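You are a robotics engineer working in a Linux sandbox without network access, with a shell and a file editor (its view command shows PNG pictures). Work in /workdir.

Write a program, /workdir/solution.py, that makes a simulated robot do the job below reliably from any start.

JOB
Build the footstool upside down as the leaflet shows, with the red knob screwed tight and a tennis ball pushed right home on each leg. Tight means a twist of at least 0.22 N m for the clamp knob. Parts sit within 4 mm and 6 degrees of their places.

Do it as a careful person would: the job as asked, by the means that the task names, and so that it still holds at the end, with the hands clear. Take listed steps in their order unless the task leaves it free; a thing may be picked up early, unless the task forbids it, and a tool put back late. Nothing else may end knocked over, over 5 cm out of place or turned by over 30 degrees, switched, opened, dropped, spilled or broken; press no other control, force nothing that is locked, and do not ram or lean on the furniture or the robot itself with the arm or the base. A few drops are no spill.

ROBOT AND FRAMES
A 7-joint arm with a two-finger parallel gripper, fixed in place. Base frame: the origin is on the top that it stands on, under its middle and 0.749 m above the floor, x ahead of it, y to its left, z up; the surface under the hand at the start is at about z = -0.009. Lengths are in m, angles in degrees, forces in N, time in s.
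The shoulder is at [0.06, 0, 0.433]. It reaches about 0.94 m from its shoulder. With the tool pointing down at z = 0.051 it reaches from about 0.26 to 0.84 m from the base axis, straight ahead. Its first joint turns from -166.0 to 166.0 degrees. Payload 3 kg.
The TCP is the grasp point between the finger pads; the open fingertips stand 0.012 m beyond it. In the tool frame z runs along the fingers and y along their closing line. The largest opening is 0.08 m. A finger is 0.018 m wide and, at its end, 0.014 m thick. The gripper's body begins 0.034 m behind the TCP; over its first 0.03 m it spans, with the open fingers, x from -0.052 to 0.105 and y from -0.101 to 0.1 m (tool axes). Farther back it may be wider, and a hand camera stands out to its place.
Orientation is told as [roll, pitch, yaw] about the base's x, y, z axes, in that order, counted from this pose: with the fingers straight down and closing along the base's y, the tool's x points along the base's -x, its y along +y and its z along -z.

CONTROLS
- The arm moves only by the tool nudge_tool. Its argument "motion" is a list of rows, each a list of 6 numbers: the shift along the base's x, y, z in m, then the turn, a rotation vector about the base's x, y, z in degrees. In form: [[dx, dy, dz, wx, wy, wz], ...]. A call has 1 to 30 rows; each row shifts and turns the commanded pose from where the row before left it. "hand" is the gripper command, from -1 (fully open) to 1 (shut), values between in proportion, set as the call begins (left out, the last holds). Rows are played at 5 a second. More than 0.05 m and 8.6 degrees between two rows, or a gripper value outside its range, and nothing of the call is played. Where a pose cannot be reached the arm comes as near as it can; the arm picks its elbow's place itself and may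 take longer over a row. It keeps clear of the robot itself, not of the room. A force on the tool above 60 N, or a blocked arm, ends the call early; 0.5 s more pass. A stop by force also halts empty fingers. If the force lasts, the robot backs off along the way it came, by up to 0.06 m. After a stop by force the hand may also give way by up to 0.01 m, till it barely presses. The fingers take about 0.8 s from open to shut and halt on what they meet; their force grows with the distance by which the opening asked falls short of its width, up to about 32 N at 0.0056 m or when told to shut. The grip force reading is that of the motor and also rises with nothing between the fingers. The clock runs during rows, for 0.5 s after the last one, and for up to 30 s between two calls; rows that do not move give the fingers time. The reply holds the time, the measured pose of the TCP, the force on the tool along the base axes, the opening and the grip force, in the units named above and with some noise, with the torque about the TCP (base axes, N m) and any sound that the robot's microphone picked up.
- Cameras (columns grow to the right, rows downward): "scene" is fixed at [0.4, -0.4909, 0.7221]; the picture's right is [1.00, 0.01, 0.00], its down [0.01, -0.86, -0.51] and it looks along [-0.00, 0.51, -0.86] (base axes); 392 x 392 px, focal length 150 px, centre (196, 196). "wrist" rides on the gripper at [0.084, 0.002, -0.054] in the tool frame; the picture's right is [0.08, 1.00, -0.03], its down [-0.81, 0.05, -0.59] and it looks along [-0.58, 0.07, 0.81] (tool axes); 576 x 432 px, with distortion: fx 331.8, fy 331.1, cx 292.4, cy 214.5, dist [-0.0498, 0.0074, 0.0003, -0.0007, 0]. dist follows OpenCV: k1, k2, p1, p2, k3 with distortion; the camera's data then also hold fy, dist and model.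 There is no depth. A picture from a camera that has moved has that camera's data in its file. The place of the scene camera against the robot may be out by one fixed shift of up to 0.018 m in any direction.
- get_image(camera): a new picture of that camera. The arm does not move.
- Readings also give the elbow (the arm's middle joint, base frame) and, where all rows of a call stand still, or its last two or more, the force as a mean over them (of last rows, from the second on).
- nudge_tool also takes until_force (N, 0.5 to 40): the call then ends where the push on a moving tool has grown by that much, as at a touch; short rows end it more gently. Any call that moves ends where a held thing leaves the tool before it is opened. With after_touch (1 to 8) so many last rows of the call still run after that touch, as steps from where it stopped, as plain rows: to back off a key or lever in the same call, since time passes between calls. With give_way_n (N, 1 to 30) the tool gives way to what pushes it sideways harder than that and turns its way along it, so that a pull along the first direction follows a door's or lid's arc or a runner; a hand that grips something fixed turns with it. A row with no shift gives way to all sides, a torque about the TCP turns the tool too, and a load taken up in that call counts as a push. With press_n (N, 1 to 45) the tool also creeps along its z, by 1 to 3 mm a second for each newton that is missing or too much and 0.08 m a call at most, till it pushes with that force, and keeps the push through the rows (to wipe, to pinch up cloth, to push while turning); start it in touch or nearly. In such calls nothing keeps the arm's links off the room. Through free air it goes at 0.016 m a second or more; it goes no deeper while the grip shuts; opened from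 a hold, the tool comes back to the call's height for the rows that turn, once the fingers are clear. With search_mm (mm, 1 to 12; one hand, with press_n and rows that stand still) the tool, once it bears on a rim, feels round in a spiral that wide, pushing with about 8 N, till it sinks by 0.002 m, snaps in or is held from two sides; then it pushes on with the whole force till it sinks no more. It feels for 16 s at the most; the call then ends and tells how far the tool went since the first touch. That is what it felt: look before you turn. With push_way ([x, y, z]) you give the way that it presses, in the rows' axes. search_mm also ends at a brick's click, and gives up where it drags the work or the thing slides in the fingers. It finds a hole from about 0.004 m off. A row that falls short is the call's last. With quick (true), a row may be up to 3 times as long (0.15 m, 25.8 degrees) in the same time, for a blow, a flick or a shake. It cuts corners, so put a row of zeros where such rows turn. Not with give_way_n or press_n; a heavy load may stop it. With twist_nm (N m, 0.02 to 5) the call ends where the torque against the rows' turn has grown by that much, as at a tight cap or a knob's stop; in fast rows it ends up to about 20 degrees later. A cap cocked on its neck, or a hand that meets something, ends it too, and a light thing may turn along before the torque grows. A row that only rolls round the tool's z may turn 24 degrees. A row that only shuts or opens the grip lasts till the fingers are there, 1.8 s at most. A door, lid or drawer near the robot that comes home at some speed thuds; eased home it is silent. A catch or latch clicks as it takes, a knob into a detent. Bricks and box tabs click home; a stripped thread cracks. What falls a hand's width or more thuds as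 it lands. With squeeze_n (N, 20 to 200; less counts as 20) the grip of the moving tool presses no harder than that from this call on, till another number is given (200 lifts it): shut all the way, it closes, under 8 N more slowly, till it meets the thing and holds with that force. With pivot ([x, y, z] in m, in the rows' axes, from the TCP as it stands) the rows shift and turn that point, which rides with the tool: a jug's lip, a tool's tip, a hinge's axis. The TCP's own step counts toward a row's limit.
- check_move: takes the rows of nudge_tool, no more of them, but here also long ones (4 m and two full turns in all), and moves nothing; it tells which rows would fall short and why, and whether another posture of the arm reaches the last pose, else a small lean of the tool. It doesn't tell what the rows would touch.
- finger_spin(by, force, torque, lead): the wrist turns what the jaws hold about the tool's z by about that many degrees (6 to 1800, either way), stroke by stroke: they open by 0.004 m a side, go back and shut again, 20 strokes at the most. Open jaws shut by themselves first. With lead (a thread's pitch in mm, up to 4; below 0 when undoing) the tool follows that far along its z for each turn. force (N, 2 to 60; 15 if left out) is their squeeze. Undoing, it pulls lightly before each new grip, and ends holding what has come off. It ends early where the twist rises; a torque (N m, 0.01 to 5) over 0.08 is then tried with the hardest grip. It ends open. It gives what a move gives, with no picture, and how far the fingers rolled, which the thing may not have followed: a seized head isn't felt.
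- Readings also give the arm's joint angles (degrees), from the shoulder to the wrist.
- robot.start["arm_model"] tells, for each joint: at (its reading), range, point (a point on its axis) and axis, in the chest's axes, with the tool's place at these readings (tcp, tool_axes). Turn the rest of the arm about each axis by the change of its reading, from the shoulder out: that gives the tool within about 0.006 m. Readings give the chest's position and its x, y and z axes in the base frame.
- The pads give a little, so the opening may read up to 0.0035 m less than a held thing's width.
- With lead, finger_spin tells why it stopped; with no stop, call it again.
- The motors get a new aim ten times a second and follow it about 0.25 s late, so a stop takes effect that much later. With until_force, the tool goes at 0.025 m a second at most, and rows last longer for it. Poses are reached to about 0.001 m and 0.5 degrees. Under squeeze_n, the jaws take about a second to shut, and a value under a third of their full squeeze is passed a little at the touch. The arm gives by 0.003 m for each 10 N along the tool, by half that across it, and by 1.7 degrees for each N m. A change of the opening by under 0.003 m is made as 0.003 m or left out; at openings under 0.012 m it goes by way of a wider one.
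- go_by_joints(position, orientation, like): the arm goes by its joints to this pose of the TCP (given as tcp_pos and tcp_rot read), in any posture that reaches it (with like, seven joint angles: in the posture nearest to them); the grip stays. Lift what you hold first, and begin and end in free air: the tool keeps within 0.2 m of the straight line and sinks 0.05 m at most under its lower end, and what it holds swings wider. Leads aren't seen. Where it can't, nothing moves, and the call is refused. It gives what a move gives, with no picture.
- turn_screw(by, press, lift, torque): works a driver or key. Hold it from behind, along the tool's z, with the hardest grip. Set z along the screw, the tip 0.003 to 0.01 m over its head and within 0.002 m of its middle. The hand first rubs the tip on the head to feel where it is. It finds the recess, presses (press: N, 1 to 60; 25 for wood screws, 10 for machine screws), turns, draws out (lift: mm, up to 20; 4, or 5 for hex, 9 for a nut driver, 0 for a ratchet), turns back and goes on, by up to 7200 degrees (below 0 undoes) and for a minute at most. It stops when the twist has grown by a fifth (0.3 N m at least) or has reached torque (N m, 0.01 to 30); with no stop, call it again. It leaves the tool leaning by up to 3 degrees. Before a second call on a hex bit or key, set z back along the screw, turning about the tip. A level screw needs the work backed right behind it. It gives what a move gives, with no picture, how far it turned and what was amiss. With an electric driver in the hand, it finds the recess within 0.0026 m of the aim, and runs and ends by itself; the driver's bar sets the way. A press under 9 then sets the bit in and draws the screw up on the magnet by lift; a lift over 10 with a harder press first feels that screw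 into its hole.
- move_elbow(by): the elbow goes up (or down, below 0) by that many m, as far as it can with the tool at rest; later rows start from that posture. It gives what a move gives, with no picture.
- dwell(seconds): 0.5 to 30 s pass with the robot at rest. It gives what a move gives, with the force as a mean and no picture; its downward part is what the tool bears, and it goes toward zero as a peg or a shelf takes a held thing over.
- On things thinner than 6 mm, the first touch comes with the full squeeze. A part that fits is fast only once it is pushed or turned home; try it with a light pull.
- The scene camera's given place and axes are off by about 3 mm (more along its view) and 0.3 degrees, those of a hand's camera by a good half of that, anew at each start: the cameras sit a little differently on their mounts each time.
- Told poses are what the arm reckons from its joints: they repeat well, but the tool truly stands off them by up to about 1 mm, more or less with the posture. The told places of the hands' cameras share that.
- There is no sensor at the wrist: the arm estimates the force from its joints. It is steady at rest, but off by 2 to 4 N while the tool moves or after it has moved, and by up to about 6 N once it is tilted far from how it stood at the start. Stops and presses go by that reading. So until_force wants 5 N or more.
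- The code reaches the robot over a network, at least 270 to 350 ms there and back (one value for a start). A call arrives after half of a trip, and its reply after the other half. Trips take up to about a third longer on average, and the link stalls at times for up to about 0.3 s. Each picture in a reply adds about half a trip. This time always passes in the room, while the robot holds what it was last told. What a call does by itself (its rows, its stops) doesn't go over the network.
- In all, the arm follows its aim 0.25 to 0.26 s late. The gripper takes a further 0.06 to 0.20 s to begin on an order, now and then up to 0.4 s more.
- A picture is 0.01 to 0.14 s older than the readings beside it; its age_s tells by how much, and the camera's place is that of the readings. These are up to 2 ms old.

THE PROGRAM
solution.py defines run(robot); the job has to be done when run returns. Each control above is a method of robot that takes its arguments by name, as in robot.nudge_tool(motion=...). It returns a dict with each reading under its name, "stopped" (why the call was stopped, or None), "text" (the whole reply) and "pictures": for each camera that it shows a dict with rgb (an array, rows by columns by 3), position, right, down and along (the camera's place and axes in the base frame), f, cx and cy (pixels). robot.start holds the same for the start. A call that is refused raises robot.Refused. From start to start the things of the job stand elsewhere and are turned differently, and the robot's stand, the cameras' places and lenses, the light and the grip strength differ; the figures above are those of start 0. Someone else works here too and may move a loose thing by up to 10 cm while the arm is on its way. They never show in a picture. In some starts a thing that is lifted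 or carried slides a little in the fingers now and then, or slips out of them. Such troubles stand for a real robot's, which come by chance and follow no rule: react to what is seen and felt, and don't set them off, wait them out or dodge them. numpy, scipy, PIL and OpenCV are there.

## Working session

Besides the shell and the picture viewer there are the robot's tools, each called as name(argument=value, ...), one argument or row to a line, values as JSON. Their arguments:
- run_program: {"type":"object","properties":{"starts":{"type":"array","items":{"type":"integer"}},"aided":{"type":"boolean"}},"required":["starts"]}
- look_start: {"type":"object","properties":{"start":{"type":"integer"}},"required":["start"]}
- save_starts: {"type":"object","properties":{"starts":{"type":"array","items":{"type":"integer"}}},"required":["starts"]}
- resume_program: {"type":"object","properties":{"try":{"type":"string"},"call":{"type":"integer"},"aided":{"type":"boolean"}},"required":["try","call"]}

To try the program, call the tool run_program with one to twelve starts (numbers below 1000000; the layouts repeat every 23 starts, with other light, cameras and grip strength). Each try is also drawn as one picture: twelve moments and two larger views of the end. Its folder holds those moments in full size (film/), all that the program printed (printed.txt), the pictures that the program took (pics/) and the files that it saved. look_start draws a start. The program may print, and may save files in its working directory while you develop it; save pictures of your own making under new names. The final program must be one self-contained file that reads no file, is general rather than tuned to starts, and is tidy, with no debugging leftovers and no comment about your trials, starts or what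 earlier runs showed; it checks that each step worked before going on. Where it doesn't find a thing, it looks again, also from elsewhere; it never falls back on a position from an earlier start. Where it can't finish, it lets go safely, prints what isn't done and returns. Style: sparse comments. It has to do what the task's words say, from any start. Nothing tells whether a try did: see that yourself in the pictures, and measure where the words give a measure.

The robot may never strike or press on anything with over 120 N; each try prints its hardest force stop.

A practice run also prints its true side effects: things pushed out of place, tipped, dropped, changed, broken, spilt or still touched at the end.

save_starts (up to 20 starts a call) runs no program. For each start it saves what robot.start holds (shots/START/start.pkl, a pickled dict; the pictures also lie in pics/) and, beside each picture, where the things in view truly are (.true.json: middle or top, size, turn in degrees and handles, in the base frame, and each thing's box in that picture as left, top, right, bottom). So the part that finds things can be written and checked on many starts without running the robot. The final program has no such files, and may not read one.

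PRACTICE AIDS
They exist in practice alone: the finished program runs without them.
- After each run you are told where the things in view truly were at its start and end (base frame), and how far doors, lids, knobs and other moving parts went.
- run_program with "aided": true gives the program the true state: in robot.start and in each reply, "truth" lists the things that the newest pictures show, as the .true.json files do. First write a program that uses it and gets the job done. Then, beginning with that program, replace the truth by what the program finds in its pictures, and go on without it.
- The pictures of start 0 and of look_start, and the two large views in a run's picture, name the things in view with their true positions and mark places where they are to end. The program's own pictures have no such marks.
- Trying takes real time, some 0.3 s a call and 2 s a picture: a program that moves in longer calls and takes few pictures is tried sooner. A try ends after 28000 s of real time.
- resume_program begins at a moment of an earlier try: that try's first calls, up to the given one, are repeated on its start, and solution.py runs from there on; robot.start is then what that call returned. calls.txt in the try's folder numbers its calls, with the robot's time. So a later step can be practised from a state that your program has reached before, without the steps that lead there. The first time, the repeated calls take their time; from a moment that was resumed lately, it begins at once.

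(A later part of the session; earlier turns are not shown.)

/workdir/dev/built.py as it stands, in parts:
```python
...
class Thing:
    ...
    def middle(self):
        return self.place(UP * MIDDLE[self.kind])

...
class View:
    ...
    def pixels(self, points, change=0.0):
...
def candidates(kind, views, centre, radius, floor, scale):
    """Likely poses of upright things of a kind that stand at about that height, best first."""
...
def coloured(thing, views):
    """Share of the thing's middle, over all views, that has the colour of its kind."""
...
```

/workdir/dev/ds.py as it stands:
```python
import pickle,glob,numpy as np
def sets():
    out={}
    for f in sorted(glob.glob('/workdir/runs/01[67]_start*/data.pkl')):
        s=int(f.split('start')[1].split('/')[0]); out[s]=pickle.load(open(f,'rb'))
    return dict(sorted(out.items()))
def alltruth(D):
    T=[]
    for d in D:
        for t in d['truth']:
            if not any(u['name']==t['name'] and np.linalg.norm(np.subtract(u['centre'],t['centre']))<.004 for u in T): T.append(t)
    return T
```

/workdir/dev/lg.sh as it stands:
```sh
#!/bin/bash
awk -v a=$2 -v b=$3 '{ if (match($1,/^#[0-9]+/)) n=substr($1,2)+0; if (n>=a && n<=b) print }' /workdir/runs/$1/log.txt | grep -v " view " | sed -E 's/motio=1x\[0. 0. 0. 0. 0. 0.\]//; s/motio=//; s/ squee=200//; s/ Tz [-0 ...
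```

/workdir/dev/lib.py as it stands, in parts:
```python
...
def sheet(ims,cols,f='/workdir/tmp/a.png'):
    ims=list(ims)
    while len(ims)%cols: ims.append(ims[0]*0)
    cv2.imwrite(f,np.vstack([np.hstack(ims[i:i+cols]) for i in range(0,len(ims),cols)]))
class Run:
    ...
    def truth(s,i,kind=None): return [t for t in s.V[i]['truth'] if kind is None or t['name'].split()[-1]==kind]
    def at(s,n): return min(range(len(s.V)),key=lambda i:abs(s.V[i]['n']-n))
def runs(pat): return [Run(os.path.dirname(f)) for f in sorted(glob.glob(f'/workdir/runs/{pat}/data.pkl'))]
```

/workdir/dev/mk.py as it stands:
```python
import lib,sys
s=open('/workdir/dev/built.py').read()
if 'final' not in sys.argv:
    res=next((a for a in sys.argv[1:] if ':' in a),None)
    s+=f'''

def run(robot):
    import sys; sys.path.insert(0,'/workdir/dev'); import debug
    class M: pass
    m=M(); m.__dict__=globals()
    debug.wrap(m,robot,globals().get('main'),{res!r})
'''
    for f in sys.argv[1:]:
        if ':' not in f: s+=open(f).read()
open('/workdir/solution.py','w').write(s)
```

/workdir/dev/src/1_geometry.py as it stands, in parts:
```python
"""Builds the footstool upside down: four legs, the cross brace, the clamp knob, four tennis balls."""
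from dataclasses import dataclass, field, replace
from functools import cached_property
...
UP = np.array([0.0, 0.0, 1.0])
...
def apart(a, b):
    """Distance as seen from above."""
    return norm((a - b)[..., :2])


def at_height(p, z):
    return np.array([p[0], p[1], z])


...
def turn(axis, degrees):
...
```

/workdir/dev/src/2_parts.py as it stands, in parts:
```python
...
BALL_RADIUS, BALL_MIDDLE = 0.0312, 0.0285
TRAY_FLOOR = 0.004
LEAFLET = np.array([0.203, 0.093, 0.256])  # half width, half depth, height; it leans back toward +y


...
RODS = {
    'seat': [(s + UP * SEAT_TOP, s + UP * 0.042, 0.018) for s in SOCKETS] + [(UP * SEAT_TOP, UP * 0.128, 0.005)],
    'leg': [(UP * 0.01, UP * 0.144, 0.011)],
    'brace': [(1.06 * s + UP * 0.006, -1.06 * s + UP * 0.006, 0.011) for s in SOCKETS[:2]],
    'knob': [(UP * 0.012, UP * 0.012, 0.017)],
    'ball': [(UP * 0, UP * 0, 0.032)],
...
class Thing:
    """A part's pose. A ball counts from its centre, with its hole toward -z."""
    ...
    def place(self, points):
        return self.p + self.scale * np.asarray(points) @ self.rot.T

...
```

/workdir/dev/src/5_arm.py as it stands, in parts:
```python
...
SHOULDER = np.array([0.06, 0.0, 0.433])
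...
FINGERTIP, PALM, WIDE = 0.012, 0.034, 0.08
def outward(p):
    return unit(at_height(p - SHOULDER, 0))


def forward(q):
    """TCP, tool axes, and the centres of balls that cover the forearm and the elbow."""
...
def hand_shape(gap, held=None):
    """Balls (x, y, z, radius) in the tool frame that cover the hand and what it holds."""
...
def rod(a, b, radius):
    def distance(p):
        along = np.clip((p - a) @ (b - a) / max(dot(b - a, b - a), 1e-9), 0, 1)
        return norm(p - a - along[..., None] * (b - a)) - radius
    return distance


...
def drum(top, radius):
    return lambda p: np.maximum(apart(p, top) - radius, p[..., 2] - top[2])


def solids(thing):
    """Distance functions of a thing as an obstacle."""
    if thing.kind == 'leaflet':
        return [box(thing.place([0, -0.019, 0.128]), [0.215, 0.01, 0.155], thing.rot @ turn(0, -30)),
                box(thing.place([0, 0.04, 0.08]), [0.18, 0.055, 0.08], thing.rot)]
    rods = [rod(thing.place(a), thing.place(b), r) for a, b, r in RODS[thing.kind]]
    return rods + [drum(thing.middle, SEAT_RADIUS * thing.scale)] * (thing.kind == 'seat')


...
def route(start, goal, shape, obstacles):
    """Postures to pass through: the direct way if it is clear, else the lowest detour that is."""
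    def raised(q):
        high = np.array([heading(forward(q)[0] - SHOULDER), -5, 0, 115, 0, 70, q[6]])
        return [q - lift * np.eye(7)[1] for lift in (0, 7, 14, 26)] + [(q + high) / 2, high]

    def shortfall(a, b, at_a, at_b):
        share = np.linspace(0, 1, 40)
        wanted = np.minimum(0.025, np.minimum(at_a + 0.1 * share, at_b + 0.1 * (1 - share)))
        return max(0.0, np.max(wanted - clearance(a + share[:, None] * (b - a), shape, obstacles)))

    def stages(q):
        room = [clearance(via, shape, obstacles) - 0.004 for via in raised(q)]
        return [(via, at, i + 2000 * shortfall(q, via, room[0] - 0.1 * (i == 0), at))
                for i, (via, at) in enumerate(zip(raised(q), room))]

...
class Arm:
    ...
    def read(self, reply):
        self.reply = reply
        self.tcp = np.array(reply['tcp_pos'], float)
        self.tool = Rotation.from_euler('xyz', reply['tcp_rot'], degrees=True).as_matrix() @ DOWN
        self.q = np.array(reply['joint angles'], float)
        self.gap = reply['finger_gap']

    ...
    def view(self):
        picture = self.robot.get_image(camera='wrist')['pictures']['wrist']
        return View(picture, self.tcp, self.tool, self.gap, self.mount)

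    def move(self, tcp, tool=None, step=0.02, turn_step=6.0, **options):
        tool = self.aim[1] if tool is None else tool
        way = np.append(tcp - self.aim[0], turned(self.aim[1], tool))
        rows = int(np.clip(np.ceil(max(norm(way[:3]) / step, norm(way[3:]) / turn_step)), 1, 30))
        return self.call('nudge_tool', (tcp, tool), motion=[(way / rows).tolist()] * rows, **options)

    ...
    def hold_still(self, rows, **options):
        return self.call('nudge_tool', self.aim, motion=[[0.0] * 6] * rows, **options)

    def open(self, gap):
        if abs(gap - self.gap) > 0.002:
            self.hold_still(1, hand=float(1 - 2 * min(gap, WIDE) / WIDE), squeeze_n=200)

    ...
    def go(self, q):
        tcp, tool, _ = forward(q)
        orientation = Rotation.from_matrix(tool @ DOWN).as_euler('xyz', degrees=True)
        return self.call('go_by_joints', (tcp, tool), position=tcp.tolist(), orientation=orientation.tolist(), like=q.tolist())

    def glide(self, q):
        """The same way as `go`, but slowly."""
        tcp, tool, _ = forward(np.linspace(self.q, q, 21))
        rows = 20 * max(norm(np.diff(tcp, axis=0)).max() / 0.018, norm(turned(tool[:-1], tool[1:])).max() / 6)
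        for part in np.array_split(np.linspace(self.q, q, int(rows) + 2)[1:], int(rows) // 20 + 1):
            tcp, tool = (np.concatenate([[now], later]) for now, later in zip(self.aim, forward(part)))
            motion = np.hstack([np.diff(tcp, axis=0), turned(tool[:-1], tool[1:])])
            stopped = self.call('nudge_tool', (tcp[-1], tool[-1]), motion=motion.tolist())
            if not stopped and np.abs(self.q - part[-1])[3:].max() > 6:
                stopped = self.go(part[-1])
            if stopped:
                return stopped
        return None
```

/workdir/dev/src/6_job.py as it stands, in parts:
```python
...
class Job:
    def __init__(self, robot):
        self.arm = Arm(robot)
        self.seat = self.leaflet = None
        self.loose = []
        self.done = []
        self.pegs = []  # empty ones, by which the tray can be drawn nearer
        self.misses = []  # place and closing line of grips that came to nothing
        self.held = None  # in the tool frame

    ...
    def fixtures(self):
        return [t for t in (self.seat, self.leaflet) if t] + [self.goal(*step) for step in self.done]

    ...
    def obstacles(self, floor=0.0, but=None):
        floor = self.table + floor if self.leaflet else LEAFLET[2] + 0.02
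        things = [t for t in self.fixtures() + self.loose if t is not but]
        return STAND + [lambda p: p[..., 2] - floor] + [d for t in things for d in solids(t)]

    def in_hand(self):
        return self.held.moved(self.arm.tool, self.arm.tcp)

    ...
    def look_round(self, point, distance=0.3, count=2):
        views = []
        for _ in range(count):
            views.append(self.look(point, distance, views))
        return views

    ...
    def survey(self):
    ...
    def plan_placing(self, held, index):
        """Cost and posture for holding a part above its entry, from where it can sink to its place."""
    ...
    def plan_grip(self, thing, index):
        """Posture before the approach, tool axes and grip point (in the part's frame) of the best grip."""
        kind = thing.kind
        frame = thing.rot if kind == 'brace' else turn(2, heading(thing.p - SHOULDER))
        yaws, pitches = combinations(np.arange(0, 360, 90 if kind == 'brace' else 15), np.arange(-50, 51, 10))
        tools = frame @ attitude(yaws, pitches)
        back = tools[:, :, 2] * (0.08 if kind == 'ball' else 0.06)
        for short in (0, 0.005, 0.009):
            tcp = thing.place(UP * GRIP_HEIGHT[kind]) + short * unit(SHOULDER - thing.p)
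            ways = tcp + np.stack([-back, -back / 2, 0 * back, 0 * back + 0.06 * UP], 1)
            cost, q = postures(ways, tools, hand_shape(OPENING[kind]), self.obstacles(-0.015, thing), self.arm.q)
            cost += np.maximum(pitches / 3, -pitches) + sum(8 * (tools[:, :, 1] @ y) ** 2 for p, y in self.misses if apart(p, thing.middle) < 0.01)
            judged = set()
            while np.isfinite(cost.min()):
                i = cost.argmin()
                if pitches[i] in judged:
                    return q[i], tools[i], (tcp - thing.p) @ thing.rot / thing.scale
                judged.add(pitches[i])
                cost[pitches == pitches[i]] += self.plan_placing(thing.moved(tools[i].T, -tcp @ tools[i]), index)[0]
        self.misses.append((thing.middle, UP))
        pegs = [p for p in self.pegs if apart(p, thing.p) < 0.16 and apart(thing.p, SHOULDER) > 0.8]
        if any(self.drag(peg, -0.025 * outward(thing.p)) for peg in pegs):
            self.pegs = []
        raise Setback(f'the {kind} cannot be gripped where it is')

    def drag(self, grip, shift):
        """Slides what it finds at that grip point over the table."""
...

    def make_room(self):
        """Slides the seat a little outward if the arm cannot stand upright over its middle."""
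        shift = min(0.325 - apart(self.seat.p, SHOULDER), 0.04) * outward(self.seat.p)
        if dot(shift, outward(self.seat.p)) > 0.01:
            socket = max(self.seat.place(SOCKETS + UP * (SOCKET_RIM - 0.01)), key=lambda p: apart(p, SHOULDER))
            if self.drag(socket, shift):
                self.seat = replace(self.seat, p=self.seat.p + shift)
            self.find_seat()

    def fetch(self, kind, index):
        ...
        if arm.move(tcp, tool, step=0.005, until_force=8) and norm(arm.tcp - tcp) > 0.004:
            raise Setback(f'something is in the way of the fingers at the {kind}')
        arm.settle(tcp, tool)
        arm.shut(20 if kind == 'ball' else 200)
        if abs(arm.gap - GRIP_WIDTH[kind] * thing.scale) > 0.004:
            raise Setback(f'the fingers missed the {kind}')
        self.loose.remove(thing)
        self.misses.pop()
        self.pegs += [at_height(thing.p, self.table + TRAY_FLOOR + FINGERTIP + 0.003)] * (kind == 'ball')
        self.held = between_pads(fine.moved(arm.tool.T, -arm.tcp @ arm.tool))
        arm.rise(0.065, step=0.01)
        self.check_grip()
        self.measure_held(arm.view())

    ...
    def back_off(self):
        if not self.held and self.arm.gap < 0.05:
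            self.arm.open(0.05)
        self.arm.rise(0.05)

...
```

```bash
cd /workdir/dev && grep -c snap ../runs/02[345]_start*/log.txt | tr '\n' ' '; echo; ./lg.sh 025_start11 274 290 150; python3 - <<'E'
from lib import *
r=Run('025_start10'); i=r.at(177)
for t in r.truth(i): print(t)
E
```

```text
../runs/023_start18/log.txt:0 ../runs/024_start0/log.txt:0 ../runs/024_start1/log.txt:3 ../runs/024_start14/log.txt:0 ../runs/024_start2/log.txt:4 ../runs/024_start21/log.txt:3 ../runs/024_start3/log.txt:4 ../runs/024_start5/log.txt:4 ../runs/024_start6/log.txt:0 ../runs/024_start8/log.txt:0 ../runs/024_start9/log.txt:0 ../runs/025_start0/log.txt:0 ../runs/025_start10/log.txt:4 ../runs/025_start11/log.txt:4 ../runs/025_start13/log.txt:4 ../runs/025_start15/log.txt:4 ../runs/025_start4/log.txt:4 ../runs/025_start7/log.txt:4 ../runs/025_start8/log.txt:0 
 #274 nudge 10x[63.1 10.4 152.4 2.3 -13.9 -0. ] -> [707.8 116.8 246.4] [-6.8 12.5 159.5] F [-0.3 -0.2 0.5] gap 60.9 
 #275 nudge 11x[-156.8 -56.7 15.9 4.4 7.6 -32.1] -> [551.4 60.1 262.7] [-5.9 3.9 127.5] F [1. -0.9 -0.1] gap 60.9 
 #276 nudge 11x[-182. -40.7 -23.2 1.2 7.2 -32.6] -> [369.6 19.6 239. ] [-0.1 0.5 95.2] F [2.2 -0.6 0. ] gap 60.9 
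 HELD ball [369.6 19.6 237.9] s0.95 tool [-0.7 0.3 0.7] tilt 0.3/0
 SEAT True seat [439.7 -40.3 -5.7] s0.99 tool [0.3 0.3 0.1] tilt 0.0/0
 #278 nudge 1x[-0. -0.2 -18.7 0. -0. 0.2] -> [369.9 19.2 220.3] [0. 0.5 95.3] F [0.6 -1.1 0.4] gap 60.9 
 #279 nudge 24x[0. 0. -57.6 ] until=8 -> [369.6 19. 163.2] [0. 0.5 95.3] F [0.5 -0.3 0.3] gap 61.9 
 LETGO ball [369.6 19. 162.1] s0.95 tool [-0.1 0.4 -0.4] tilt 0.3/0
 #280 nudge hand=-1.0 -> [369.5 19. 163. ] [0. 0. 95.3] F [0.5 -0.2 -0.5] gap 79.8 
 #281 nudge 4x[-0.2 -0. 75.7 ] -> [368.9 19. 238.2] [0. 0. 95.3] F [-0.1 -0.7 -0.2] gap 79.8 
 SEAT True seat [439.8 -40.1 -5.7] s1.00 tool [0.1 0.2 0.1] tilt 0.0/0
 #283 nudge hand=1.0 -> [369. 19. 237.8] [0. 0. 95.3] F [0. -0.6 -0.2] gap 0.0 
 #284 nudge 1x[0.8 0.3 0. ] -> [370.1 19.2 237.9] [0. 0. 95.3] F [-0.5 -0.3 -0.2] gap 0.0 
 #285 nudge 12x[0. 0. -44.2 ] until=8 -> [370.4 18.9 197.4] [0. 0. 95.3] F [0.6 -1.3 -0.1] gap 0.0 row 12: 
 #286 nudge 12x[0. 0. 0. ] press=45 -> [370.3 18.8 197. ] [0. 0. 95.3] F [0. -1.9 2.3] gap 0.0 row 3: passed its limit at 91 N (the readings ['snap']
 #287 nudge 3x[0. 0. 60. ] -> [370.4 18.6 256. ] [-0.1 -0.1 95.3] F [0.3 0.1 0.3] gap 0.0 
 SEAT True seat [439.7 -40.2 -5.7] s0.99 tool [0.2 0.4 0.1] tilt 0.0/0
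STEP ball 2 at #288 cpu 68
 #289 nudge hand=-1.0 -> [370.5 18.6 255.8] [-0.1 -0.1 95.3] F [0.2 0.1 0.2] gap 79.8 
 #290 go_by [16 27 0 112 0 41 -44] -> [654.1 176. 231.8] [0.1 0.1 60.1] F [-0.4 -0.8 2. ] gap 79.8 
{'name': 'footstool leg', 'centre': [0.229, 0.648, 0.093], 'size': [0.024, 0.024, 0.152], 'yaw': 144.0, 'tilt': 0, 'foot_top_z': [0.017, 0.169]}
{'name': 'footstool leg', 'centre': [0.256, 0.528, 0.093], 'size': [0.024, 0.024, 0.152], 'yaw': 1.0, 'tilt': 0, 'foot_top_z': [0.017, 0.169]}
{'name': 'footstool leg', 'centre': [0.349, 0.675, 0.093], 'size': [0.024, 0.024, 0.152], 'yaw': 74.0, 'tilt': 0, 'foot_top_z': [0.017, 0.169]}
{'name': 'footstool leg', 'centre': [0.376, 0.555, 0.093], 'size': [0.024, 0.024, 0.152], 'yaw': -20.0, 'tilt': 0, 'foot_top_z': [0.017, 0.169]}
{'name': 'cross brace', 'centre': [0.302, 0.602, 0.105], 'size': [0.156, 0.156, 0.015], 'yaw': -167.0, 'tilt': 0, 'foot_top_z': [0.098, 0.113]}
{'name': 'tennis ball', 'centre': [0.607, 0.415, 0.028], 'size': [0.061, 0.061, 0.059], 'yaw': 171.0, 'tilt': 0, 'foot_top_z': [-0.002, 0.057]}
{'name': 'tennis ball', 'centre': [0.528, 0.468, 0.028], 'size': [0.061, 0.061, 0.059], 'yaw': -19.0, 'tilt': 0, 'foot_top_z': [-0.002, 0.057]}
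{'name': 'tennis ball', 'centre': [0.66, 0.493, 0.028], 'size': [0.061, 0.061, 0.059], 'yaw': 92.0, 'tilt': 0, 'foot_top_z': [-0.002, 0.057]}
{'name': 'tennis ball', 'centre': [0.582, 0.546, 0.028], 'size': [0.061, 0.061, 0.059], 'yaw': -117.0, 'tilt': 0, 'foot_top_z': [-0.002, 0.057]}
{'name': 'clamp knob', 'centre': [0.034, 0.627, 0.012], 'size': [0.032, 0.032, 0.022], 'yaw': -141.0, 'tilt': 35, 'foot_top_z': [-0.009, 0.032]}
{'name': 'brace tray', 'centre': [0.022, 0.744, 0.008], 'size': [0.209, 0.266, 0.028], 'yaw': 153.0, 'tilt': 0, 'foot_top_z': [-0.006, 0.022]}
```

```bash
cd /workdir/dev && grep -h -B1 snap ../runs/025_start{4,7,13,15}/log.txt | sed -E 's/ +/ /g; s/\[[^]]*\] F/F/; s/ Tz [-0-9.]+//' | cut -c1-150 | head -48
```

```text
 #275 nudge motio=14x[ 0. 0. -52.6 0. 0. 0. ] until=8 -> t662 [530.6 240.4 192.9] F [0.4 0. 0.5] gap 0.0 row 14: 
 #276 nudge motio=12x[0. 0. 0. 0. 0. 0.] press=45 -> t666 [532.2 241.2 191.5] F [-11.5 -7.2 45. ] gap 0.0 ['snap']
--
 #301 nudge motio=14x[ 0. 0. -52.8 0. 0. 0. ] until=8 -> t717 [421.6 178.6 192.9] F [-0.6 1.1 1.6] gap 0.0 row 14: 
 #302 nudge motio=12x[0. 0. 0. 0. 0. 0.] press=45 -> t720 [421.8 178.6 191.4] F [-10.5 -5.7 44.7] gap 0.0 ['snap']
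--
 #328 nudge motio=14x[ 0. 0. -53.3 0. 0. 0. ] until=8 -> t776 [483.9 70.1 193. ] F [-0.1 -0.3 2.7] gap 0.0 row 14: 
 #329 nudge motio=12x[0. 0. 0. 0. 0. 0.] press=45 -> t780 [485.2 70.5 191.6] F [-10. -1.6 44.4] gap 0.0 ['snap']
--
 #355 nudge motio=14x[ 0. 0. -52.3 0. 0. 0. ] until=8 -> t833 [592.1 131.2 193. ] F [0.5 0.1 2.1] gap 0.0 row 14: 
 #356 nudge motio=12x[0. 0. 0. 0. 0. 0.] press=45 -> t837 [593.6 132.1 191.6] F [-14.1 -2.7 44.5] gap 0.0 ['snap']
--
 #230 nudge motio=1x[ 0.2 -0.2 -0.4 -0.1 0.1 0. ] -> t602 [381.5 -24.8 234.9] F [-0.6 -1.4 -1.8] gap 0.0 
 #231 nudge motio=12x[ 0. 0. -46.1 0. 0. 0. ] until=8 -> t605 [382.1 -24.7 192.1] F [ 0.2 -0.7 0.6] gap 0.0 row 12: ['snap']
--
 #259 nudge motio=1x[-3. 1.7 0.3 0. -0.1 -0.2] -> t662 [267.2 -88.4 242.6] F [ 2. -1.3 -0.5] gap 0.0 
 #260 nudge motio=14x[ 0. 0. -52.3 0. 0. 0. ] until=8 -> t666 [267.9 -87.8 193.9] F [ 1.5 -0.1 1. ] gap 0.0 row 14: ['snap']
--
 #288 nudge motio=1x[-0.2 -0.4 0.6 0.1 0.2 -0.1] -> t722 [ 335.2 -201.8 236.7] F [-1.1 0.5 -0.5] gap 0.0 
 #289 nudge motio=12x[ 0. 0. -47.1 0. 0. 0. ] until=8 -> t726 [ 335.8 -202.3 191.9] F [0.5 0. 1.5] gap 0.0 row 12: ['snap']
--
 #317 nudge motio=12x[ 0. 0. -47.4 0. 0. 0. ] until=8 -> t780 [ 446.7 -136.7 192.5] F [-0.6 -0.5 0.2] gap 0.0 row 12: 
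 #318 nudge motio=12x[0. 0. 0. 0. 0. 0.] press=45 -> t784 [ 447.5 -136.6 191.1] F [-14. 7.1 45.7] gap 0.0 ['snap']
--
 #245 nudge motio=1x[ 0.3 -0.4 0.1 -0.1 -0. 0.1] -> t594 [537.5 165.2 236.4] F [ 0.1 2.1 -1.5] gap 0.0 
 #246 nudge motio=13x[ 0. 0. -51. 0. 0. 0.] until=8 -> t598 [537.9 165.6 189. ] F [-0.5 0.9 -0.3] gap 0.0 row 13: ['snap']
--
 #272 nudge motio=1x[ 0.1 0.1 0.8 0.1 -0.2 0. ] -> t648 [428.2 106.2 239.7] F [ 0.6 0.1 -1. ] gap 0.0 
 #273 nudge motio=14x[ 0. 0. -53.3 0. 0. 0. ] until=8 -> t652 [429.3 106.2 188.9] F [ 1.1 0. -0.8] gap 0.0 row 14: ['snap']
--
 #299 nudge motio=1x[-0.2 0.3 0.2 0.2 0.1 -0.1] -> t703 [487.8 -4.5 238. ] F [-0.9 -0.2 -1.9] gap 0.0 
 #300 nudge motio=14x[ 0. 0. -52.7 0. 0. 0. ] until=8 -> t707 [488.5 -4.5 188.8] F [ 0. 0.7 -0.2] gap 0.0 row 14: ['snap']
--
 #325 nudge motio=1x[-1.3 0.1 -0.8 -0. -0. -0.1] -> t756 [597.4 56.5 236.2] F [ 0.5 1.3 -2.4] gap 0.0 
 #326 nudge motio=13x[ 0. 0. -51.7 0. 0. 0. ] until=8 -> t759 [597.7 56.5 188.8] F [ 0.3 1.2 -1. ] gap 0.0 row 13: ['snap']
--
 #347 nudge motio=14x[ 0. 0. -54.2 0. 0. 0. ] until=8 -> t796 [353.8 -41.7 200.1] F [ 0.2 -0.7 0.4] gap 0.0 row 14: 
 #348 nudge motio=12x[0. 0. 0. 0. 0. 0.] press=45 -> t799 [357.7 -42.1 199. ] F [-12.6 2.1 45. ] gap 0.0 ['snap']
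--
 #377 nudge motio=14x[ 0. 0. -52.1 0. 0. 0. ] until=8 -> t858 [ 252.5 -122.3 202.3] F [-0.7 -0.6 1.1] gap 0.0 row 14: 
 #378 nudge motio=12x[0. 0. 0. 0. 0. 0.] press=45 -> t861 [ 253.7 -123.9 201. ] F [-7.9 7.5 45.3] gap 0.0 ['snap']
--
 #407 nudge motio=12x[ 0. 0. -44.9 0. 0. 0. ] until=8 -> t918 [ 337.7 -225.4 200.2] F [-1.5 2.3 5.6] gap 0.0 row 12: 
 #408 nudge motio=12x[0. 0. 0. 0. 0. 0.] press=45 -> t921 [ 339.5 -226.3 199. ] F [-9.2 7.3 46.4] gap 0.0 ['snap']
--
 #435 nudge motio=12x[ 0. 0. -45.2 0. 0. 0. ] until=8 -> t971 [ 438.1 -141.7 200.1] F [ 0.4 -0.6 -0.4] gap 0.0 row 12: 
 #436 nudge motio=12x[0. 0. 0. 0. 0. 0.] press=45 -> t975 [ 438.3 -141.8 199. ] F [-11.7 4.9 44.4] gap 0.0 ['snap']
```

```bash
cd /workdir/dev && python3 - <<'E'
import re
def sub(f,a,b):
    s=open(f).read(); assert s.count(a)==1,(f,a,s.count(a)); open(f,'w').write(s.replace(a,b))
A='src/5_arm.py'; J='src/6_job.py'; P='src/2_parts.py'
sub(A,"for lift in (0, 7, 14, 26)] + [(q + high) / 2, high]","for lift in (0, 3, 7, 12, 18, 26)] + [(q + high) / 2, high]")
sub(A,"""        return [(via, at, i + 2000 * shortfall(q, via, room[0] - 0.1 * (i == 0), at))
""","""        return [(via, at, 0.3 * (i > 0) + 30 * forward(via)[0][2] ** 2 + 2000 * shortfall(q, via, room[0] - 0.1 * (i == 0), at))
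""")
sub(A,"""                stopped = self.go(part[-1])
""","""                with suppress(Setback):
                    stopped = self.go(part[-1])
""")
sub('src/1_geometry.py',"from dataclasses","from contextlib import suppress\nfrom dataclasses")
sub(A,"""    rods = [rod(thing.place(a), thing.place(b), r) for a, b, r in RODS[thing.kind]]
""","""    if thing.kind in HOLDERS:
        return [drum(thing.p + UP * HOLDERS[thing.kind][0], HOLDERS[thing.kind][1])]
    rods = [rod(thing.place(a), thing.place(b), r) for a, b, r in RODS[thing.kind]]
""")
sub(P,"TRAY_FLOOR = 0.004\n","TRAY_FLOOR = 0.004\nHOLDERS = {'cup': (0.024, 0.018), 'peg': (0.016, 0.008)}  # height and radius; legs and balls come in these\n")
sub(J,"        self.pegs = []  # empty ones, by which the tray can be drawn nearer\n","        self.holders = []  # empty ones\n")
sub(J,"        things = [t for t in self.fixtures() + self.loose if t is not but]","        things = [t for t in self.fixtures() + self.loose + self.holders if t is not but]")
sub(J,"""        pegs = [p for p in self.pegs if apart(p, thing.p) < 0.16 and apart(thing.p, SHOULDER) > 0.8]
        if any(self.drag(peg, -0.025 * outward(thing.p)) for peg in pegs):
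            self.pegs = []
""","""        if apart(thing.p, SHOULDER) > 0.8:
            self.draw_tray(thing)
""")
sub(J,"""    def make_room(self):""","""    def draw_tray(self, thing):
        \"\"\"Draws the tray of a part that is out of reach a little nearer, by an empty peg.\"\"\"
        pegs = [t for t in self.holders if t.kind == 'peg' and apart(t.p, thing.p) < 0.16]
        self.holders = [t for t in self.holders if t not in pegs]
        for peg in pegs:
            if self.drag(peg.p + UP * (FINGERTIP + 0.003), -0.025 * outward(thing.p)):
                return

    def make_room(self):""")
sub(J,"""        self.pegs += [at_height(thing.p, self.table + TRAY_FLOOR + FINGERTIP + 0.003)] * (kind == 'ball')
""","""        if kind in ('leg', 'ball'):
            self.holders.append(Thing('cup' if kind == 'leg' else 'peg', at_height(thing.p, self.table + TRAY_FLOOR)))
""")
E
cat > sub.py <<'E'
def sub(f,a,b):
    f={'G':'src/1_geometry.py','P':'src/2_parts.py','V':'src/3_vision.py','S':'src/4_search.py','A':'src/5_arm.py','J':'src/6_job.py'}.get(f,f)
    s=open(f).read(); assert s.count(a)==1,(f,a,s.count(a)); open(f,'w').write(s.replace(a,b))
E
cat > x2.py <<'E'


def main(job):
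    job.survey()
    arm = job.arm
    rng = np.random.default_rng(int(abs(job.seat.p[0]) * 1e6))
    used = []
    for kind in ('ball', 'ball', 'ball', 'knob', 'leg', 'leg', 'brace'):
        try:
            job.loose = [t for t in job.loose if all(apart(t.middle, u) > 0.02 for u in used)]
            job.fetch(kind, 0)
            cost, q = job.plan_placing(job.held, 0)
            stops = [arm.q] + route(arm.q, q, hand_shape(arm.gap, job.held), job.obstacles(0.015))
            f = rng.uniform(0, 1) ** 1.5 * (len(stops) - 1)
            for s in stops[1:int(f) + 1]:
                arm.glide(s)
            arm.glide(stops[int(f)] + (f % 1) * (stops[int(f) + 1] - stops[int(f)]))
            arm.view()
            before = [t for t in job.state['truth'] if kind in t['name'].split()[-1]]
            job.log('DROP', kind, job.in_hand().middle * 1e3, round(f, 2))
            p = at_height(job.in_hand().middle, job.table)
            arm.move(arm.tcp + [0.02, 0.02, 0.02], turn(1, rng.uniform(-10, 10)) @ arm.tool, step=0.009, hand=float(1 - 2 * min(arm.gap + 0.008, WIDE) / WIDE))
            arm.open(WIDE)
            job.held = None
            arm.hold_still(10)
            job.look_round(p, 0.4, 3)
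            T = [t for t in job.state['truth'] if t['name'].split()[-1] == kind and all(apart(np.array(t['centre']), u) > 0.015 for u in used + [x.middle for x in job.loose if x.kind == kind])]
            job.log('LANDED', T)
            if T:
                c = np.array(T[0]['centre'])
                used.append(c)
                if c[2] > -0.1:
                    job.look_round(c, 0.26, 3)
                    job.log('LATER', [t for t in job.state['truth'] if t['name'].split()[-1] == kind and apart(np.array(t['centre']), c) < 0.04])
        except Setback as s:
            job.log('SETBACK', s)
            job.back_off()
E
python3 mk.py x2.py
```

```text
(no output)
```

run_program(
  starts=[18],
  aided=true,
)

```text
start 18: the program ran to its end; ended at 533 s after 245 calls; force stops 0; side effects: fs leg1 on the floor; fs leg3 was dropped, not set down; picture: runs/026_start18/film.png
truly, at the start (base frame, m): footstool leg middle [0.82, 0.249, 0.074], turned -25.0 degrees; footstool leg middle [0.348, -0.242, 0.074], turned 33.0 degrees; footstool leg middle [0.772, 0.199, 0.074], turned 104.0 degrees; footstool leg middle [0.289, -0.277, 0.074], turned -3.0 degrees; cross brace middle [0.289, -0.126, 0.003], turned 25.0 degrees; tennis ball middle [0.746, 0.293, 0.026], turned -143.0 degrees; tennis ball middle [0.677, 0.222, 0.026], turned 127.0 degrees; tennis ball middle [0.676, 0.361, 0.026], turned 2.0 degrees; tennis ball middle [0.607, 0.291, 0.026], turned 151.0 degrees; footstool seat middle [0.5, 0.047, 0.059], turned 172.0 degrees; brace tray middle [0.297, -0.158, 0.005], turned -149.0 degrees; footstool leaflet middle [0.886, 0.109, 0.114], turned -134.0 degrees; tennis ball tray middle [0.701, 0.268, 0.005], turned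 -134.0 degrees
truly, at the end (base frame, m): footstool leg middle [0.82, 0.249, 0.074], turned -25.0 degrees; footstool leg middle [0.772, 0.199, 0.074], turned 104.0 degrees; footstool leg middle [0.411, -0.07, 0.008], turned -97.0 degrees; cross brace middle [0.287, -0.127, 0.003], turned 25.0 degrees; tennis ball middle [0.746, 0.293, 0.026], turned -143.0 degrees; tennis ball middle [0.641, 0.31, 0.026], turned -167.0 degrees; tennis ball middle [0.676, 0.362, 0.026], turned 1.0 degrees; tennis ball middle [0.548, 0.205, 0.022], turned 123.0 degrees; clamp knob middle [0.491, -0.131, 0.003], turned 151.0 degrees; brace tray middle [0.297, -0.158, 0.005], turned -149.0 degrees; footstool seat middle [0.5, 0.047, 0.059], turned 172.0 degrees
```

```bash
cd /workdir/dev && cat > dr.py <<'E'
from lib import *
import sys,re
def drops(pat):
    out=[]
    for r in runs(pat):
        vs=[]
        for l in open(r.dir+'/log.txt'):
            m=re.match(r'  #\d+ view (\d+)',l)
            if m: vs.append(int(m[1]))
            if l.startswith('DROP'): d=dict(r=r,kind=l.split()[1],at=np.array(l.split('[')[1].split(']')[0].split(),float)/1e3,T=None,near=[],wide=[]); out.append(d)
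            if l.startswith('LANDED'): T=eval(l[7:]); d['wide']=vs[-3:]; d['T']=T[0] if T else None
            if l.startswith('LATER'):
                T=eval(l[6:]); d['near']=vs[-3:]; d['T0']=d['T']; d['T']=T[0] if T else d['T']
    return out
if __name__=='__main__':
    ims=[]
    for d in drops(sys.argv[1]):
        if len(sys.argv)>2 and d['kind'] not in sys.argv[2:]: continue
        T=d['T']; r=d['r']
        print(r.name[9:],d['kind'],'from z',round(d['at'][2]*1e3),T and f"dist {apart(d['at'],np.array(T['centre']))*1e3:.0f} z {(T['centre'][2]-r.seat.p[2])*1e3:.0f} tilt {T['tilt']}",d.get('T0') and d['T0']['tilt']!=T['tilt'] and f"was {d['T0']['tilt']}" or '')
        for i in d['near']:
            v=r.view(i); w={'knob':64,'ball':100}.get(d['kind'],260)
            ims.append(cv2.resize(cv2.getRectSubPix(cv2.imread(r.files[i]),(w,w),tuple(v.pixels(np.array(T['centre'])))),(130,130),interpolation=cv2.INTER_CUBIC))
    sheet(ims,9)
E
python3 dr.py '026*'; grep -E "SETBACK|Error" ../runs/026*/log.txt
```

```text
18 ball from z 182 dist 2 z 30 tilt 0 
18 ball from z 127 dist 103 z 34 tilt 166 
18 ball from z 93 dist 2 z 34 tilt 0 
18 knob from z 118 None 
18 leg from z 235 dist 80 z 16 tilt 86 
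18 leg from z 140 dist 461 z -728 tilt 90 
SETBACK the brace slipped out of the fingers
```

View /workdir/tmp/a.png

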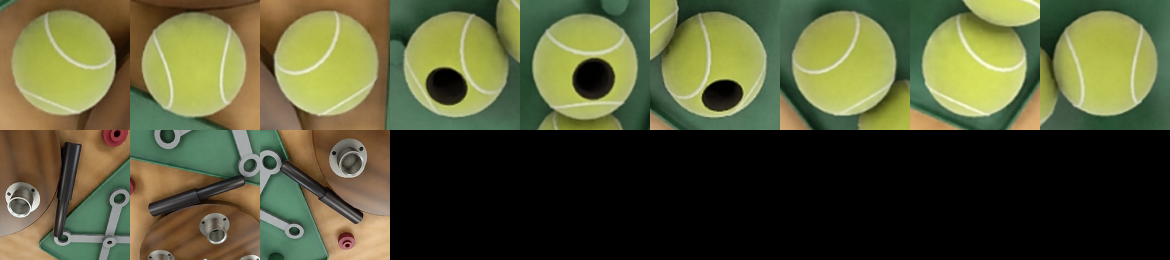

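```bash
cd /workdir/dev && tail -12 ../runs/026_start18/log.txt | cut -c1-200; python3 - <<'E'
from sub import sub
sub('x2.py',"""            job.look_round(p, 0.4, 3)
""","""            views = job.look_round(p, 0.4, 3)
""")
sub('x2.py',"""            job.log('LANDED', T)
""","""            if not T and kind == 'knob':
                T = [dict(centre=t.middle.tolist(), tilt=-1) for t in candidates(kind, views, p, 0.3, job.table, 1.0) if coloured(t, views) > 0.4][:1]
            job.log('LANDED', T)
""")
sub('x2.py',"('ball', 'ball', 'ball', 'knob', 'leg', 'leg', 'brace')","('ball', 'ball', 'knob', 'brace', 'leg', 'leg', 'leg')")
E
python3 mk.py x2.py
```

```text
 FOUND knob [ 484.  -137.2   -5.3] s0.97 err [-7.  -6.2  3. ] tool [ 6.3  5.2 -5.5] tilt 0.0/180 yaw 0.0/151.0
  #237 go_by [ -4  30  -2 161  61  -5 -91] -> t519 [ 299.3 -121.4   68.3] [-0.2 10.1 24.7] F [-0.9  1.7  1.9] Tz -0.13 gap 79.6  
  #238 view 80
  #239 nudge motio=1x[0. 0. 0. 0. 0. 0.] hand=-0.55 squee=200 -> t522 [ 299.4 -121.4   68.4] [-0.1 10.  24.8] F [-0.6  1.3  1.2] Tz -0.21 gap 61.6  
  #240 nudge motio=1x[-0.1  0.2 -0.3 -0.   0.  -0. ] -> t523 [ 299.4 -121.4   68.4] [-0.1 10.  24.8] F [-0.5  1.3  1.4] Tz -0.21 gap 61.6  
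  #241 nudge motio=12x[ -9.4  -4.4 -59.    0.    0.    0. ] until=8 -> t526 [ 289.8 -125.3    9.8] [-0.1 10.  24.8] F [-0.7  1.2  0.9] Tz -0.14 gap 61.6  
  #242 nudge motio=1x[0. 0. 0. 0. 0. 0.] hand=1.0 squee=200 -> t528 [ 289.5 -125.6    9.6] [-0.1  9.8 24.8] F [0.8 0.7 0. ] Tz -0.15 gap 41.7  
  #243 nudge motio=7x[ 0.  0. 65.  0.  0.  0.] -> t530 [ 289.8 -125.4   62.5] [ 0.  10.1 24.9] F [2.4 0.6 0.5] Tz -0.11 gap 0.0 row 6: the held thing left the tool; the comm 
SETBACK the brace slipped out of the fingers
  #244 nudge motio=1x[0. 0. 0. 0. 0. 0.] hand=-0.25 squee=200 -> t532 [ 289.7 -125.3   62.2] [ 0.  10.2 24.9] F [0.7 1.  1.6] Tz -0.14 gap 50.4  
  #245 nudge motio=3x[ 0.  0. 50.  0.  0.  0.] -> t533 [ 289.4 -124.7  113. ] [ 0.1 10.2 24.9] F [-0.7  1.   1.4] Tz -0.11 gap 50.4  
END []
```

run_program(
  starts=[4,11,13,19,20,22],
  aided=true,
)

```text
start 4: the program ran to its end; ended at 553 s after 251 calls; force stops 1, the hardest at 78 N; side effects: fs ball1 was dropped, not set down; picture: runs/027_start4/film.png
truly, at the start (base frame, m): footstool leg middle [0.793, 0.375, 0.077], turned 35.0 degrees; footstool leg middle [0.349, -0.132, 0.077], turned -17.0 degrees; footstool leg middle [0.752, 0.321, 0.077], turned 29.0 degrees; footstool leg middle [0.3, -0.209, 0.077], turned -82.0 degrees; cross brace middle [0.268, -0.062, 0.008], turned -50.0 degrees; tennis ball middle [0.716, 0.409, 0.03], turned 18.0 degrees; tennis ball middle [0.658, 0.332, 0.03], turned 48.0 degrees; tennis ball middle [0.673, 0.477, 0.03], turned 135.0 degrees; tennis ball middle [0.581, 0.39, 0.03], turned -147.0 degrees; footstool seat middle [0.507, 0.156, 0.063], turned -150.0 degrees; tennis ball tray middle [0.675, 0.379, 0.011], turned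 -127.0 degrees; brace tray middle [0.279, -0.094, 0.011], turned -134.0 degrees
truly, at the end (base frame, m): footstool leg middle [0.793, 0.375, 0.077], turned 35.0 degrees; footstool leg middle [0.535, 0.074, 0.097], turned 1.0 degrees; footstool leg middle [0.671, 0.298, 0.077], turned 37.0 degrees; footstool leg middle [0.568, 0.112, 0.097], turned 19.0 degrees; cross brace middle [0.268, -0.062, 0.008], turned -50.0 degrees; tennis ball middle [0.716, 0.409, 0.03], turned 20.0 degrees; tennis ball middle [0.674, 0.365, 0.031], turned 22.0 degrees; tennis ball middle [0.673, 0.477, 0.03], turned 135.0 degrees; tennis ball middle [0.549, 0.394, 0.03], turned -166.0 degrees; clamp knob middle [0.427, 0.003, 0.008], turned -72.0 degrees; tennis ball tray middle [0.675, 0.379, 0.011], turned -127.0 degrees; footstool leaflet middle [0.885, 0.229, 0.124], turned -129.0 degrees; footstool seat middle [0.507, 0.156, 0.063], turned -150.0 degrees

start 11: the program ran to its end; ended at 587 s after 279 calls; force stops 0; side effects: none; picture: runs/027_start11/film.png
truly, at the start (base frame, m): footstool leg middle [0.792, 0.113, 0.078], turned -64.0 degrees; footstool leg middle [0.267, -0.32, 0.078], turned 128.0 degrees; footstool leg middle [0.737, 0.07, 0.078], turned 91.0 degrees; footstool leg middle [0.217, -0.369, 0.078], turned 88.0 degrees; cross brace middle [0.173, -0.229, 0.007], turned 39.0 degrees; tennis ball middle [0.724, 0.168, 0.029], turned -8.0 degrees; tennis ball middle [0.646, 0.106, 0.029], turned 148.0 degrees; tennis ball middle [0.663, 0.246, 0.029], turned -106.0 degrees; tennis ball middle [0.584, 0.185, 0.029], turned -170.0 degrees; brace tray middle [0.198, -0.249, 0.009], turned -136.0 degrees; footstool seat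 middle [0.441, -0.04, 0.063], turned -176.0 degrees
truly, at the end (base frame, m): footstool leg middle [0.792, 0.113, 0.078], turned -64.0 degrees; footstool leg middle [0.266, -0.24, 0.011], turned -122.0 degrees; footstool leg middle [0.737, 0.07, 0.078], turned 83.0 degrees; footstool leg middle [0.269, -0.366, 0.091], turned 92.0 degrees; cross brace middle [0.363, -0.178, 0.024], turned 70.0 degrees; tennis ball middle [0.724, 0.168, 0.029], turned -8.0 degrees; tennis ball middle [0.584, 0.047, 0.025], turned 107.0 degrees; tennis ball middle [0.663, 0.247, 0.029], turned -107.0 degrees; tennis ball middle [0.356, 0.193, 0.026], turned 112.0 degrees; footstool leaflet middle [0.832, -0.045, 0.125], turned -143.0 degrees; tennis ball tray middle [0.676, 0.149, 0.009], turned -142.0 degrees; footstool seat middle [0.441, -0.04, 0.063], turned -176.0 degrees

start 13: the program ran to its end; ended at 571 s after 271 calls; force stops 0; side effects: fs leg1 on the floor; fs right was pushed out of place; picture: runs/027_start13/film.png
truly, at the start (base frame, m): footstool leg middle [0.82, 0.283, 0.075], turned -71.0 degrees; footstool leg middle [0.364, -0.158, 0.075], turned 174.0 degrees; footstool leg middle [0.773, 0.235, 0.075], turned -58.0 degrees; footstool leg middle [0.319, -0.209, 0.075], turned 52.0 degrees; cross brace middle [0.264, -0.069, 0.006], turned -139.0 degrees; tennis ball middle [0.749, 0.327, 0.028], turned -169.0 degrees; tennis ball middle [0.681, 0.259, 0.028], turned -88.0 degrees; tennis ball middle [0.681, 0.395, 0.028], turned 40.0 degrees; tennis ball middle [0.613, 0.327, 0.028], turned -179.0 degrees; footstool seat middle [0.512, 0.081, 0.06], turned -151.0 degrees; tennis ball tray middle [0.705, 0.303,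 0.008], turned -135.0 degrees
truly, at the end (base frame, m): footstool leg middle [0.82, 0.283, 0.075], turned -71.0 degrees; footstool leg middle [0.773, 0.235, 0.075], turned -58.0 degrees; footstool leg middle [0.689, -0.104, 0.006], turned -127.0 degrees; cross brace middle [0.482, -0.064, 0.038], turned -140.0 degrees; tennis ball middle [0.749, 0.327, 0.028], turned -169.0 degrees; tennis ball middle [0.681, 0.259, 0.028], turned -88.0 degrees; tennis ball middle [0.681, 0.395, 0.028], turned 40.0 degrees; tennis ball middle [0.675, 0.146, 0.024], turned -140.0 degrees; clamp knob middle [0.515, -0.107, 0.011], turned 15.0 degrees; brace tray middle [0.437, -0.21, 0.008], turned -68.0 degrees

start 19: the program ran to its end; ended at 563 s after 265 calls; force stops 0; side effects: fs ball3 was dropped, not set down; picture: runs/027_start19/film.png
truly, at the start (base frame, m): footstool leg middle [0.786, 0.408, 0.072], turned -28.0 degrees; footstool leg middle [0.372, -0.121, 0.072], turned -172.0 degrees; footstool leg middle [0.748, 0.352, 0.072], turned 101.0 degrees; footstool leg middle [0.324, -0.168, 0.072], turned -68.0 degrees; cross brace middle [0.279, -0.025, 0.003], turned 44.0 degrees; tennis ball middle [0.708, 0.438, 0.025], turned -23.0 degrees; tennis ball middle [0.653, 0.359, 0.025], turned -150.0 degrees; tennis ball middle [0.628, 0.492, 0.025], turned -118.0 degrees; tennis ball middle [0.574, 0.413, 0.025], turned -148.0 degrees; clamp knob middle [0.423, -0.095, 0.007], turned -172.0 degrees; footstool seat middle [0.504, 0.167, 0.057], turned -150.0 degrees; brace tray middle [0.305, -0.052, 0.006], turned -136.0 degrees
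truly, at the end (base frame, m): footstool leg middle [0.786, 0.408, 0.072], turned -28.0 degrees; footstool leg middle [0.648, 0.301, 0.017], turned -66.0 degrees; footstool leg middle [0.545, 0.302, 0.022], turned 3.0 degrees; footstool leg middle [0.602, 0.359, 0.008], turned 64.0 degrees; cross brace middle [0.284, -0.017, 0.003], turned 44.0 degrees; tennis ball middle [0.707, 0.438, 0.025], turned -23.0 degrees; tennis ball middle [0.716, 0.276, 0.027], turned 173.0 degrees; tennis ball middle [0.628, 0.492, 0.025], turned -118.0 degrees; tennis ball middle [0.574, 0.413, 0.025], turned -149.0 degrees; clamp knob middle [0.423, -0.094, 0.007], turned -172.0 degrees; tennis ball tray middle [0.669, 0.407, 0.006], turned -124.0 degrees; footstool seat middle [0.504, 0.167, 0.057], turned -150.0 degrees; footstool leaflet middle [0.876, 0.266, 0.119], turned -127.0 degrees

start 20: the program ran to its end; ended at 561 s after 266 calls; force stops 0; side effects: fs leg3 was dropped, not set down; picture: runs/027_start20/film.png
truly, at the start (base frame, m): footstool leg middle [0.32, 0.535, 0.079], turned -68.0 degrees; footstool leg middle [0.42, -0.128, 0.079], turned 115.0 degrees; footstool leg middle [0.331, 0.467, 0.079], turned -85.0 degrees; footstool leg middle [0.438, -0.194, 0.079], turned -127.0 degrees; cross brace middle [0.299, -0.174, 0.008], turned -159.0 degrees; tennis ball middle [0.24, 0.502, 0.03], turned -150.0 degrees; tennis ball middle [0.256, 0.405, 0.03], turned 34.0 degrees; tennis ball middle [0.143, 0.486, 0.03], turned 1.0 degrees; tennis ball middle [0.159, 0.389, 0.03], turned 80.0 degrees; clamp knob middle [0.4, -0.052, 0.011], turned 63.0 degrees; footstool leaflet middle [0.476, 0.508, 0.123], turned -80.0 degrees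; tennis ball tray middle [0.233, 0.451, 0.01], turned -81.0 degrees; footstool seat middle [0.29, 0.172, 0.063], turned -103.0 degrees
truly, at the end (base frame, m): footstool leg middle [0.32, 0.535, 0.079], turned -68.0 degrees; footstool leg middle [0.387, 0.163, 0.057], turned -67.0 degrees; footstool leg middle [0.331, 0.467, 0.079], turned -85.0 degrees; footstool leg middle [0.662, -0.114, 0.008], turned -76.0 degrees; cross brace middle [0.409, 0.153, 0.037], turned 163.0 degrees; tennis ball middle [0.24, 0.503, 0.03], turned -149.0 degrees; tennis ball middle [0.285, 0.46, 0.031], turned -16.0 degrees; tennis ball middle [0.143, 0.487, 0.03], turned 2.0 degrees; tennis ball middle [0.197, 0.455, 0.031], turned -62.0 degrees; clamp knob middle [0.343, 0.029, 0.007], turned -55.0 degrees

start 22: the program ran to its end; ended at 530 s after 246 calls; force stops 0; side effects: fs ball1 was dropped, not set down; picture: runs/027_start22/film.png
truly, at the start (base frame, m): footstool leg middle [0.771, 0.136, 0.076], turned 14.0 degrees; footstool leg middle [0.284, 0.573, 0.076], turned 153.0 degrees; footstool leg middle [0.719, 0.178, 0.076], turned 86.0 degrees; footstool leg middle [0.231, 0.647, 0.076], turned 50.0 degrees; cross brace middle [0.382, 0.692, 0.007], turned 38.0 degrees; tennis ball middle [0.806, 0.211, 0.029], turned -25.0 degrees; tennis ball middle [0.732, 0.27, 0.029], turned -79.0 degrees; tennis ball middle [0.865, 0.286, 0.029], turned 29.0 degrees; tennis ball middle [0.791, 0.345, 0.029], turned 22.0 degrees; clamp knob middle [0.323, 0.534, 0.011], turned -162.0 degrees; footstool leaflet middle [0.595, 0.061, 0.126], turned 133.0 degrees; footstool seat middle [0.554, 0.433, 0.061], turned 130.0 degrees; tennis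 ball tray middle [0.778, 0.252, 0.01], turned 142.0 degrees
truly, at the end (base frame, m): footstool leg middle [0.771, 0.137, 0.076], turned 14.0 degrees; footstool leg middle [0.563, 0.614, 0.022], turned -70.0 degrees; footstool leg middle [0.719, 0.178, 0.076], turned 86.0 degrees; footstool leg middle [0.174, 0.625, 0.023], turned 139.0 degrees; cross brace middle [0.516, 0.561, 0.024], turned 38.0 degrees; tennis ball middle [0.834, 0.777, 0.028], turned -8.0 degrees; tennis ball middle [0.752, 0.301, 0.03], turned -61.0 degrees; tennis ball middle [0.865, 0.286, 0.029], turned 29.0 degrees; tennis ball middle [0.792, 0.345, 0.029], turned 22.0 degrees; clamp knob middle [0.478, 0.492, 0.03], turned -180.0 degrees
```

```bash
cd /workdir/dev && python3 dr.py '027*' ball knob; cp ../tmp/a.png ../tmp/b.png; python3 dr.py '027*' leg brace;  grep -E "SETBACK|Error|passed its" ../runs/027*/log.txt | cut -c9-200
```

```text
11 ball from z 230 dist 217 z 32 tilt 107 
11 ball from z 144 dist 49 z 31 tilt 138 
11 knob from z 122 dist 92 z 16 tilt 50 
13 ball from z 191 dist 8 z 31 tilt 0 
13 ball from z 224 dist 137 z 31 tilt 122 
13 knob from z 85 dist 3 z 16 tilt 0 
19 ball from z 92 dist 4 z 33 tilt 0 
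19 ball from z 212 dist 154 z 36 tilt 32 
20 ball from z 156 dist 113 z 35 tilt 106 
20 ball from z 109 dist 52 z 35 tilt 92 
20 knob from z 98 dist 56 z 11 tilt 180 
22 ball from z 94 dist 35 z 34 tilt 60 
22 ball from z 181 dist 373 z 32 tilt 32 
22 knob from z 150 dist 1 z 34 tilt 0 
4 ball from z 205 dist 115 z 32 tilt 126 
4 ball from z 99 dist 38 z 33 tilt 72 
4 knob from z 92 dist 50 z 10 tilt 180 
11 brace from z 153 dist 3 z 30 tilt 10 
11 leg from z 151 dist 702 z 84 tilt 0 
11 leg from z 151 dist 116 z 17 tilt 90 
11 leg from z 144 dist 1 z 84 tilt 0 
13 brace from z 167 dist 57 z 45 tilt 18 
13 leg from z 143 dist 135 z 13 tilt 90 
13 leg from z 160 dist 536 z -727 tilt 90 
19 brace from z 71 dist 4 z 11 tilt 0 
19 leg from z 186 dist 111 z 16 tilt 90 
19 leg from z 198 dist 111 z 29 tilt 76 
19 leg from z 148 dist 112 z 30 tilt 85 
20 brace from z 338 dist 31 z 41 tilt 24 
20 leg from z 156 dist 411 z 83 tilt 0 
20 leg from z 393 dist 351 z 61 tilt 91 
22 brace from z 160 dist 5 z 28 tilt 12 
22 leg from z 152 dist 460 z 80 tilt 0 
22 leg from z 142 dist 329 z 26 tilt 104 
4 leg from z 192 dist 7 z 99 tilt 0 
4 leg from z 204 dist 11 z 99 tilt 0 
4 leg from z 155 dist 1 z 79 tilt 0 
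027_start13/log.txt:SETBACK the leg is no longer there
027_start19/log.txt:SETBACK the knob is no longer there
027_start20/log.txt:SETBACK the leg is no longer there
027_start22/log.txt:SETBACK there is no place to look from
027_start22/log.txt:SETBACK the leg is no longer there
027_start4/log.txt:  #160 go_by [-40  29  29 168  55 -10 -18] -> t367 [ 313.2 -103.4  109.8] [  1.4   0.8 -50.1] F [-0.9  0.4  6. ] Tz 0.15 gap 79.4 passed its limit at 78 N (the readings are 
027_start4/log.txt:SETBACK the arm was the force on the tool passed its limit at 78 N (the readings are from after the stop); the commanded pose is now the measured one
```

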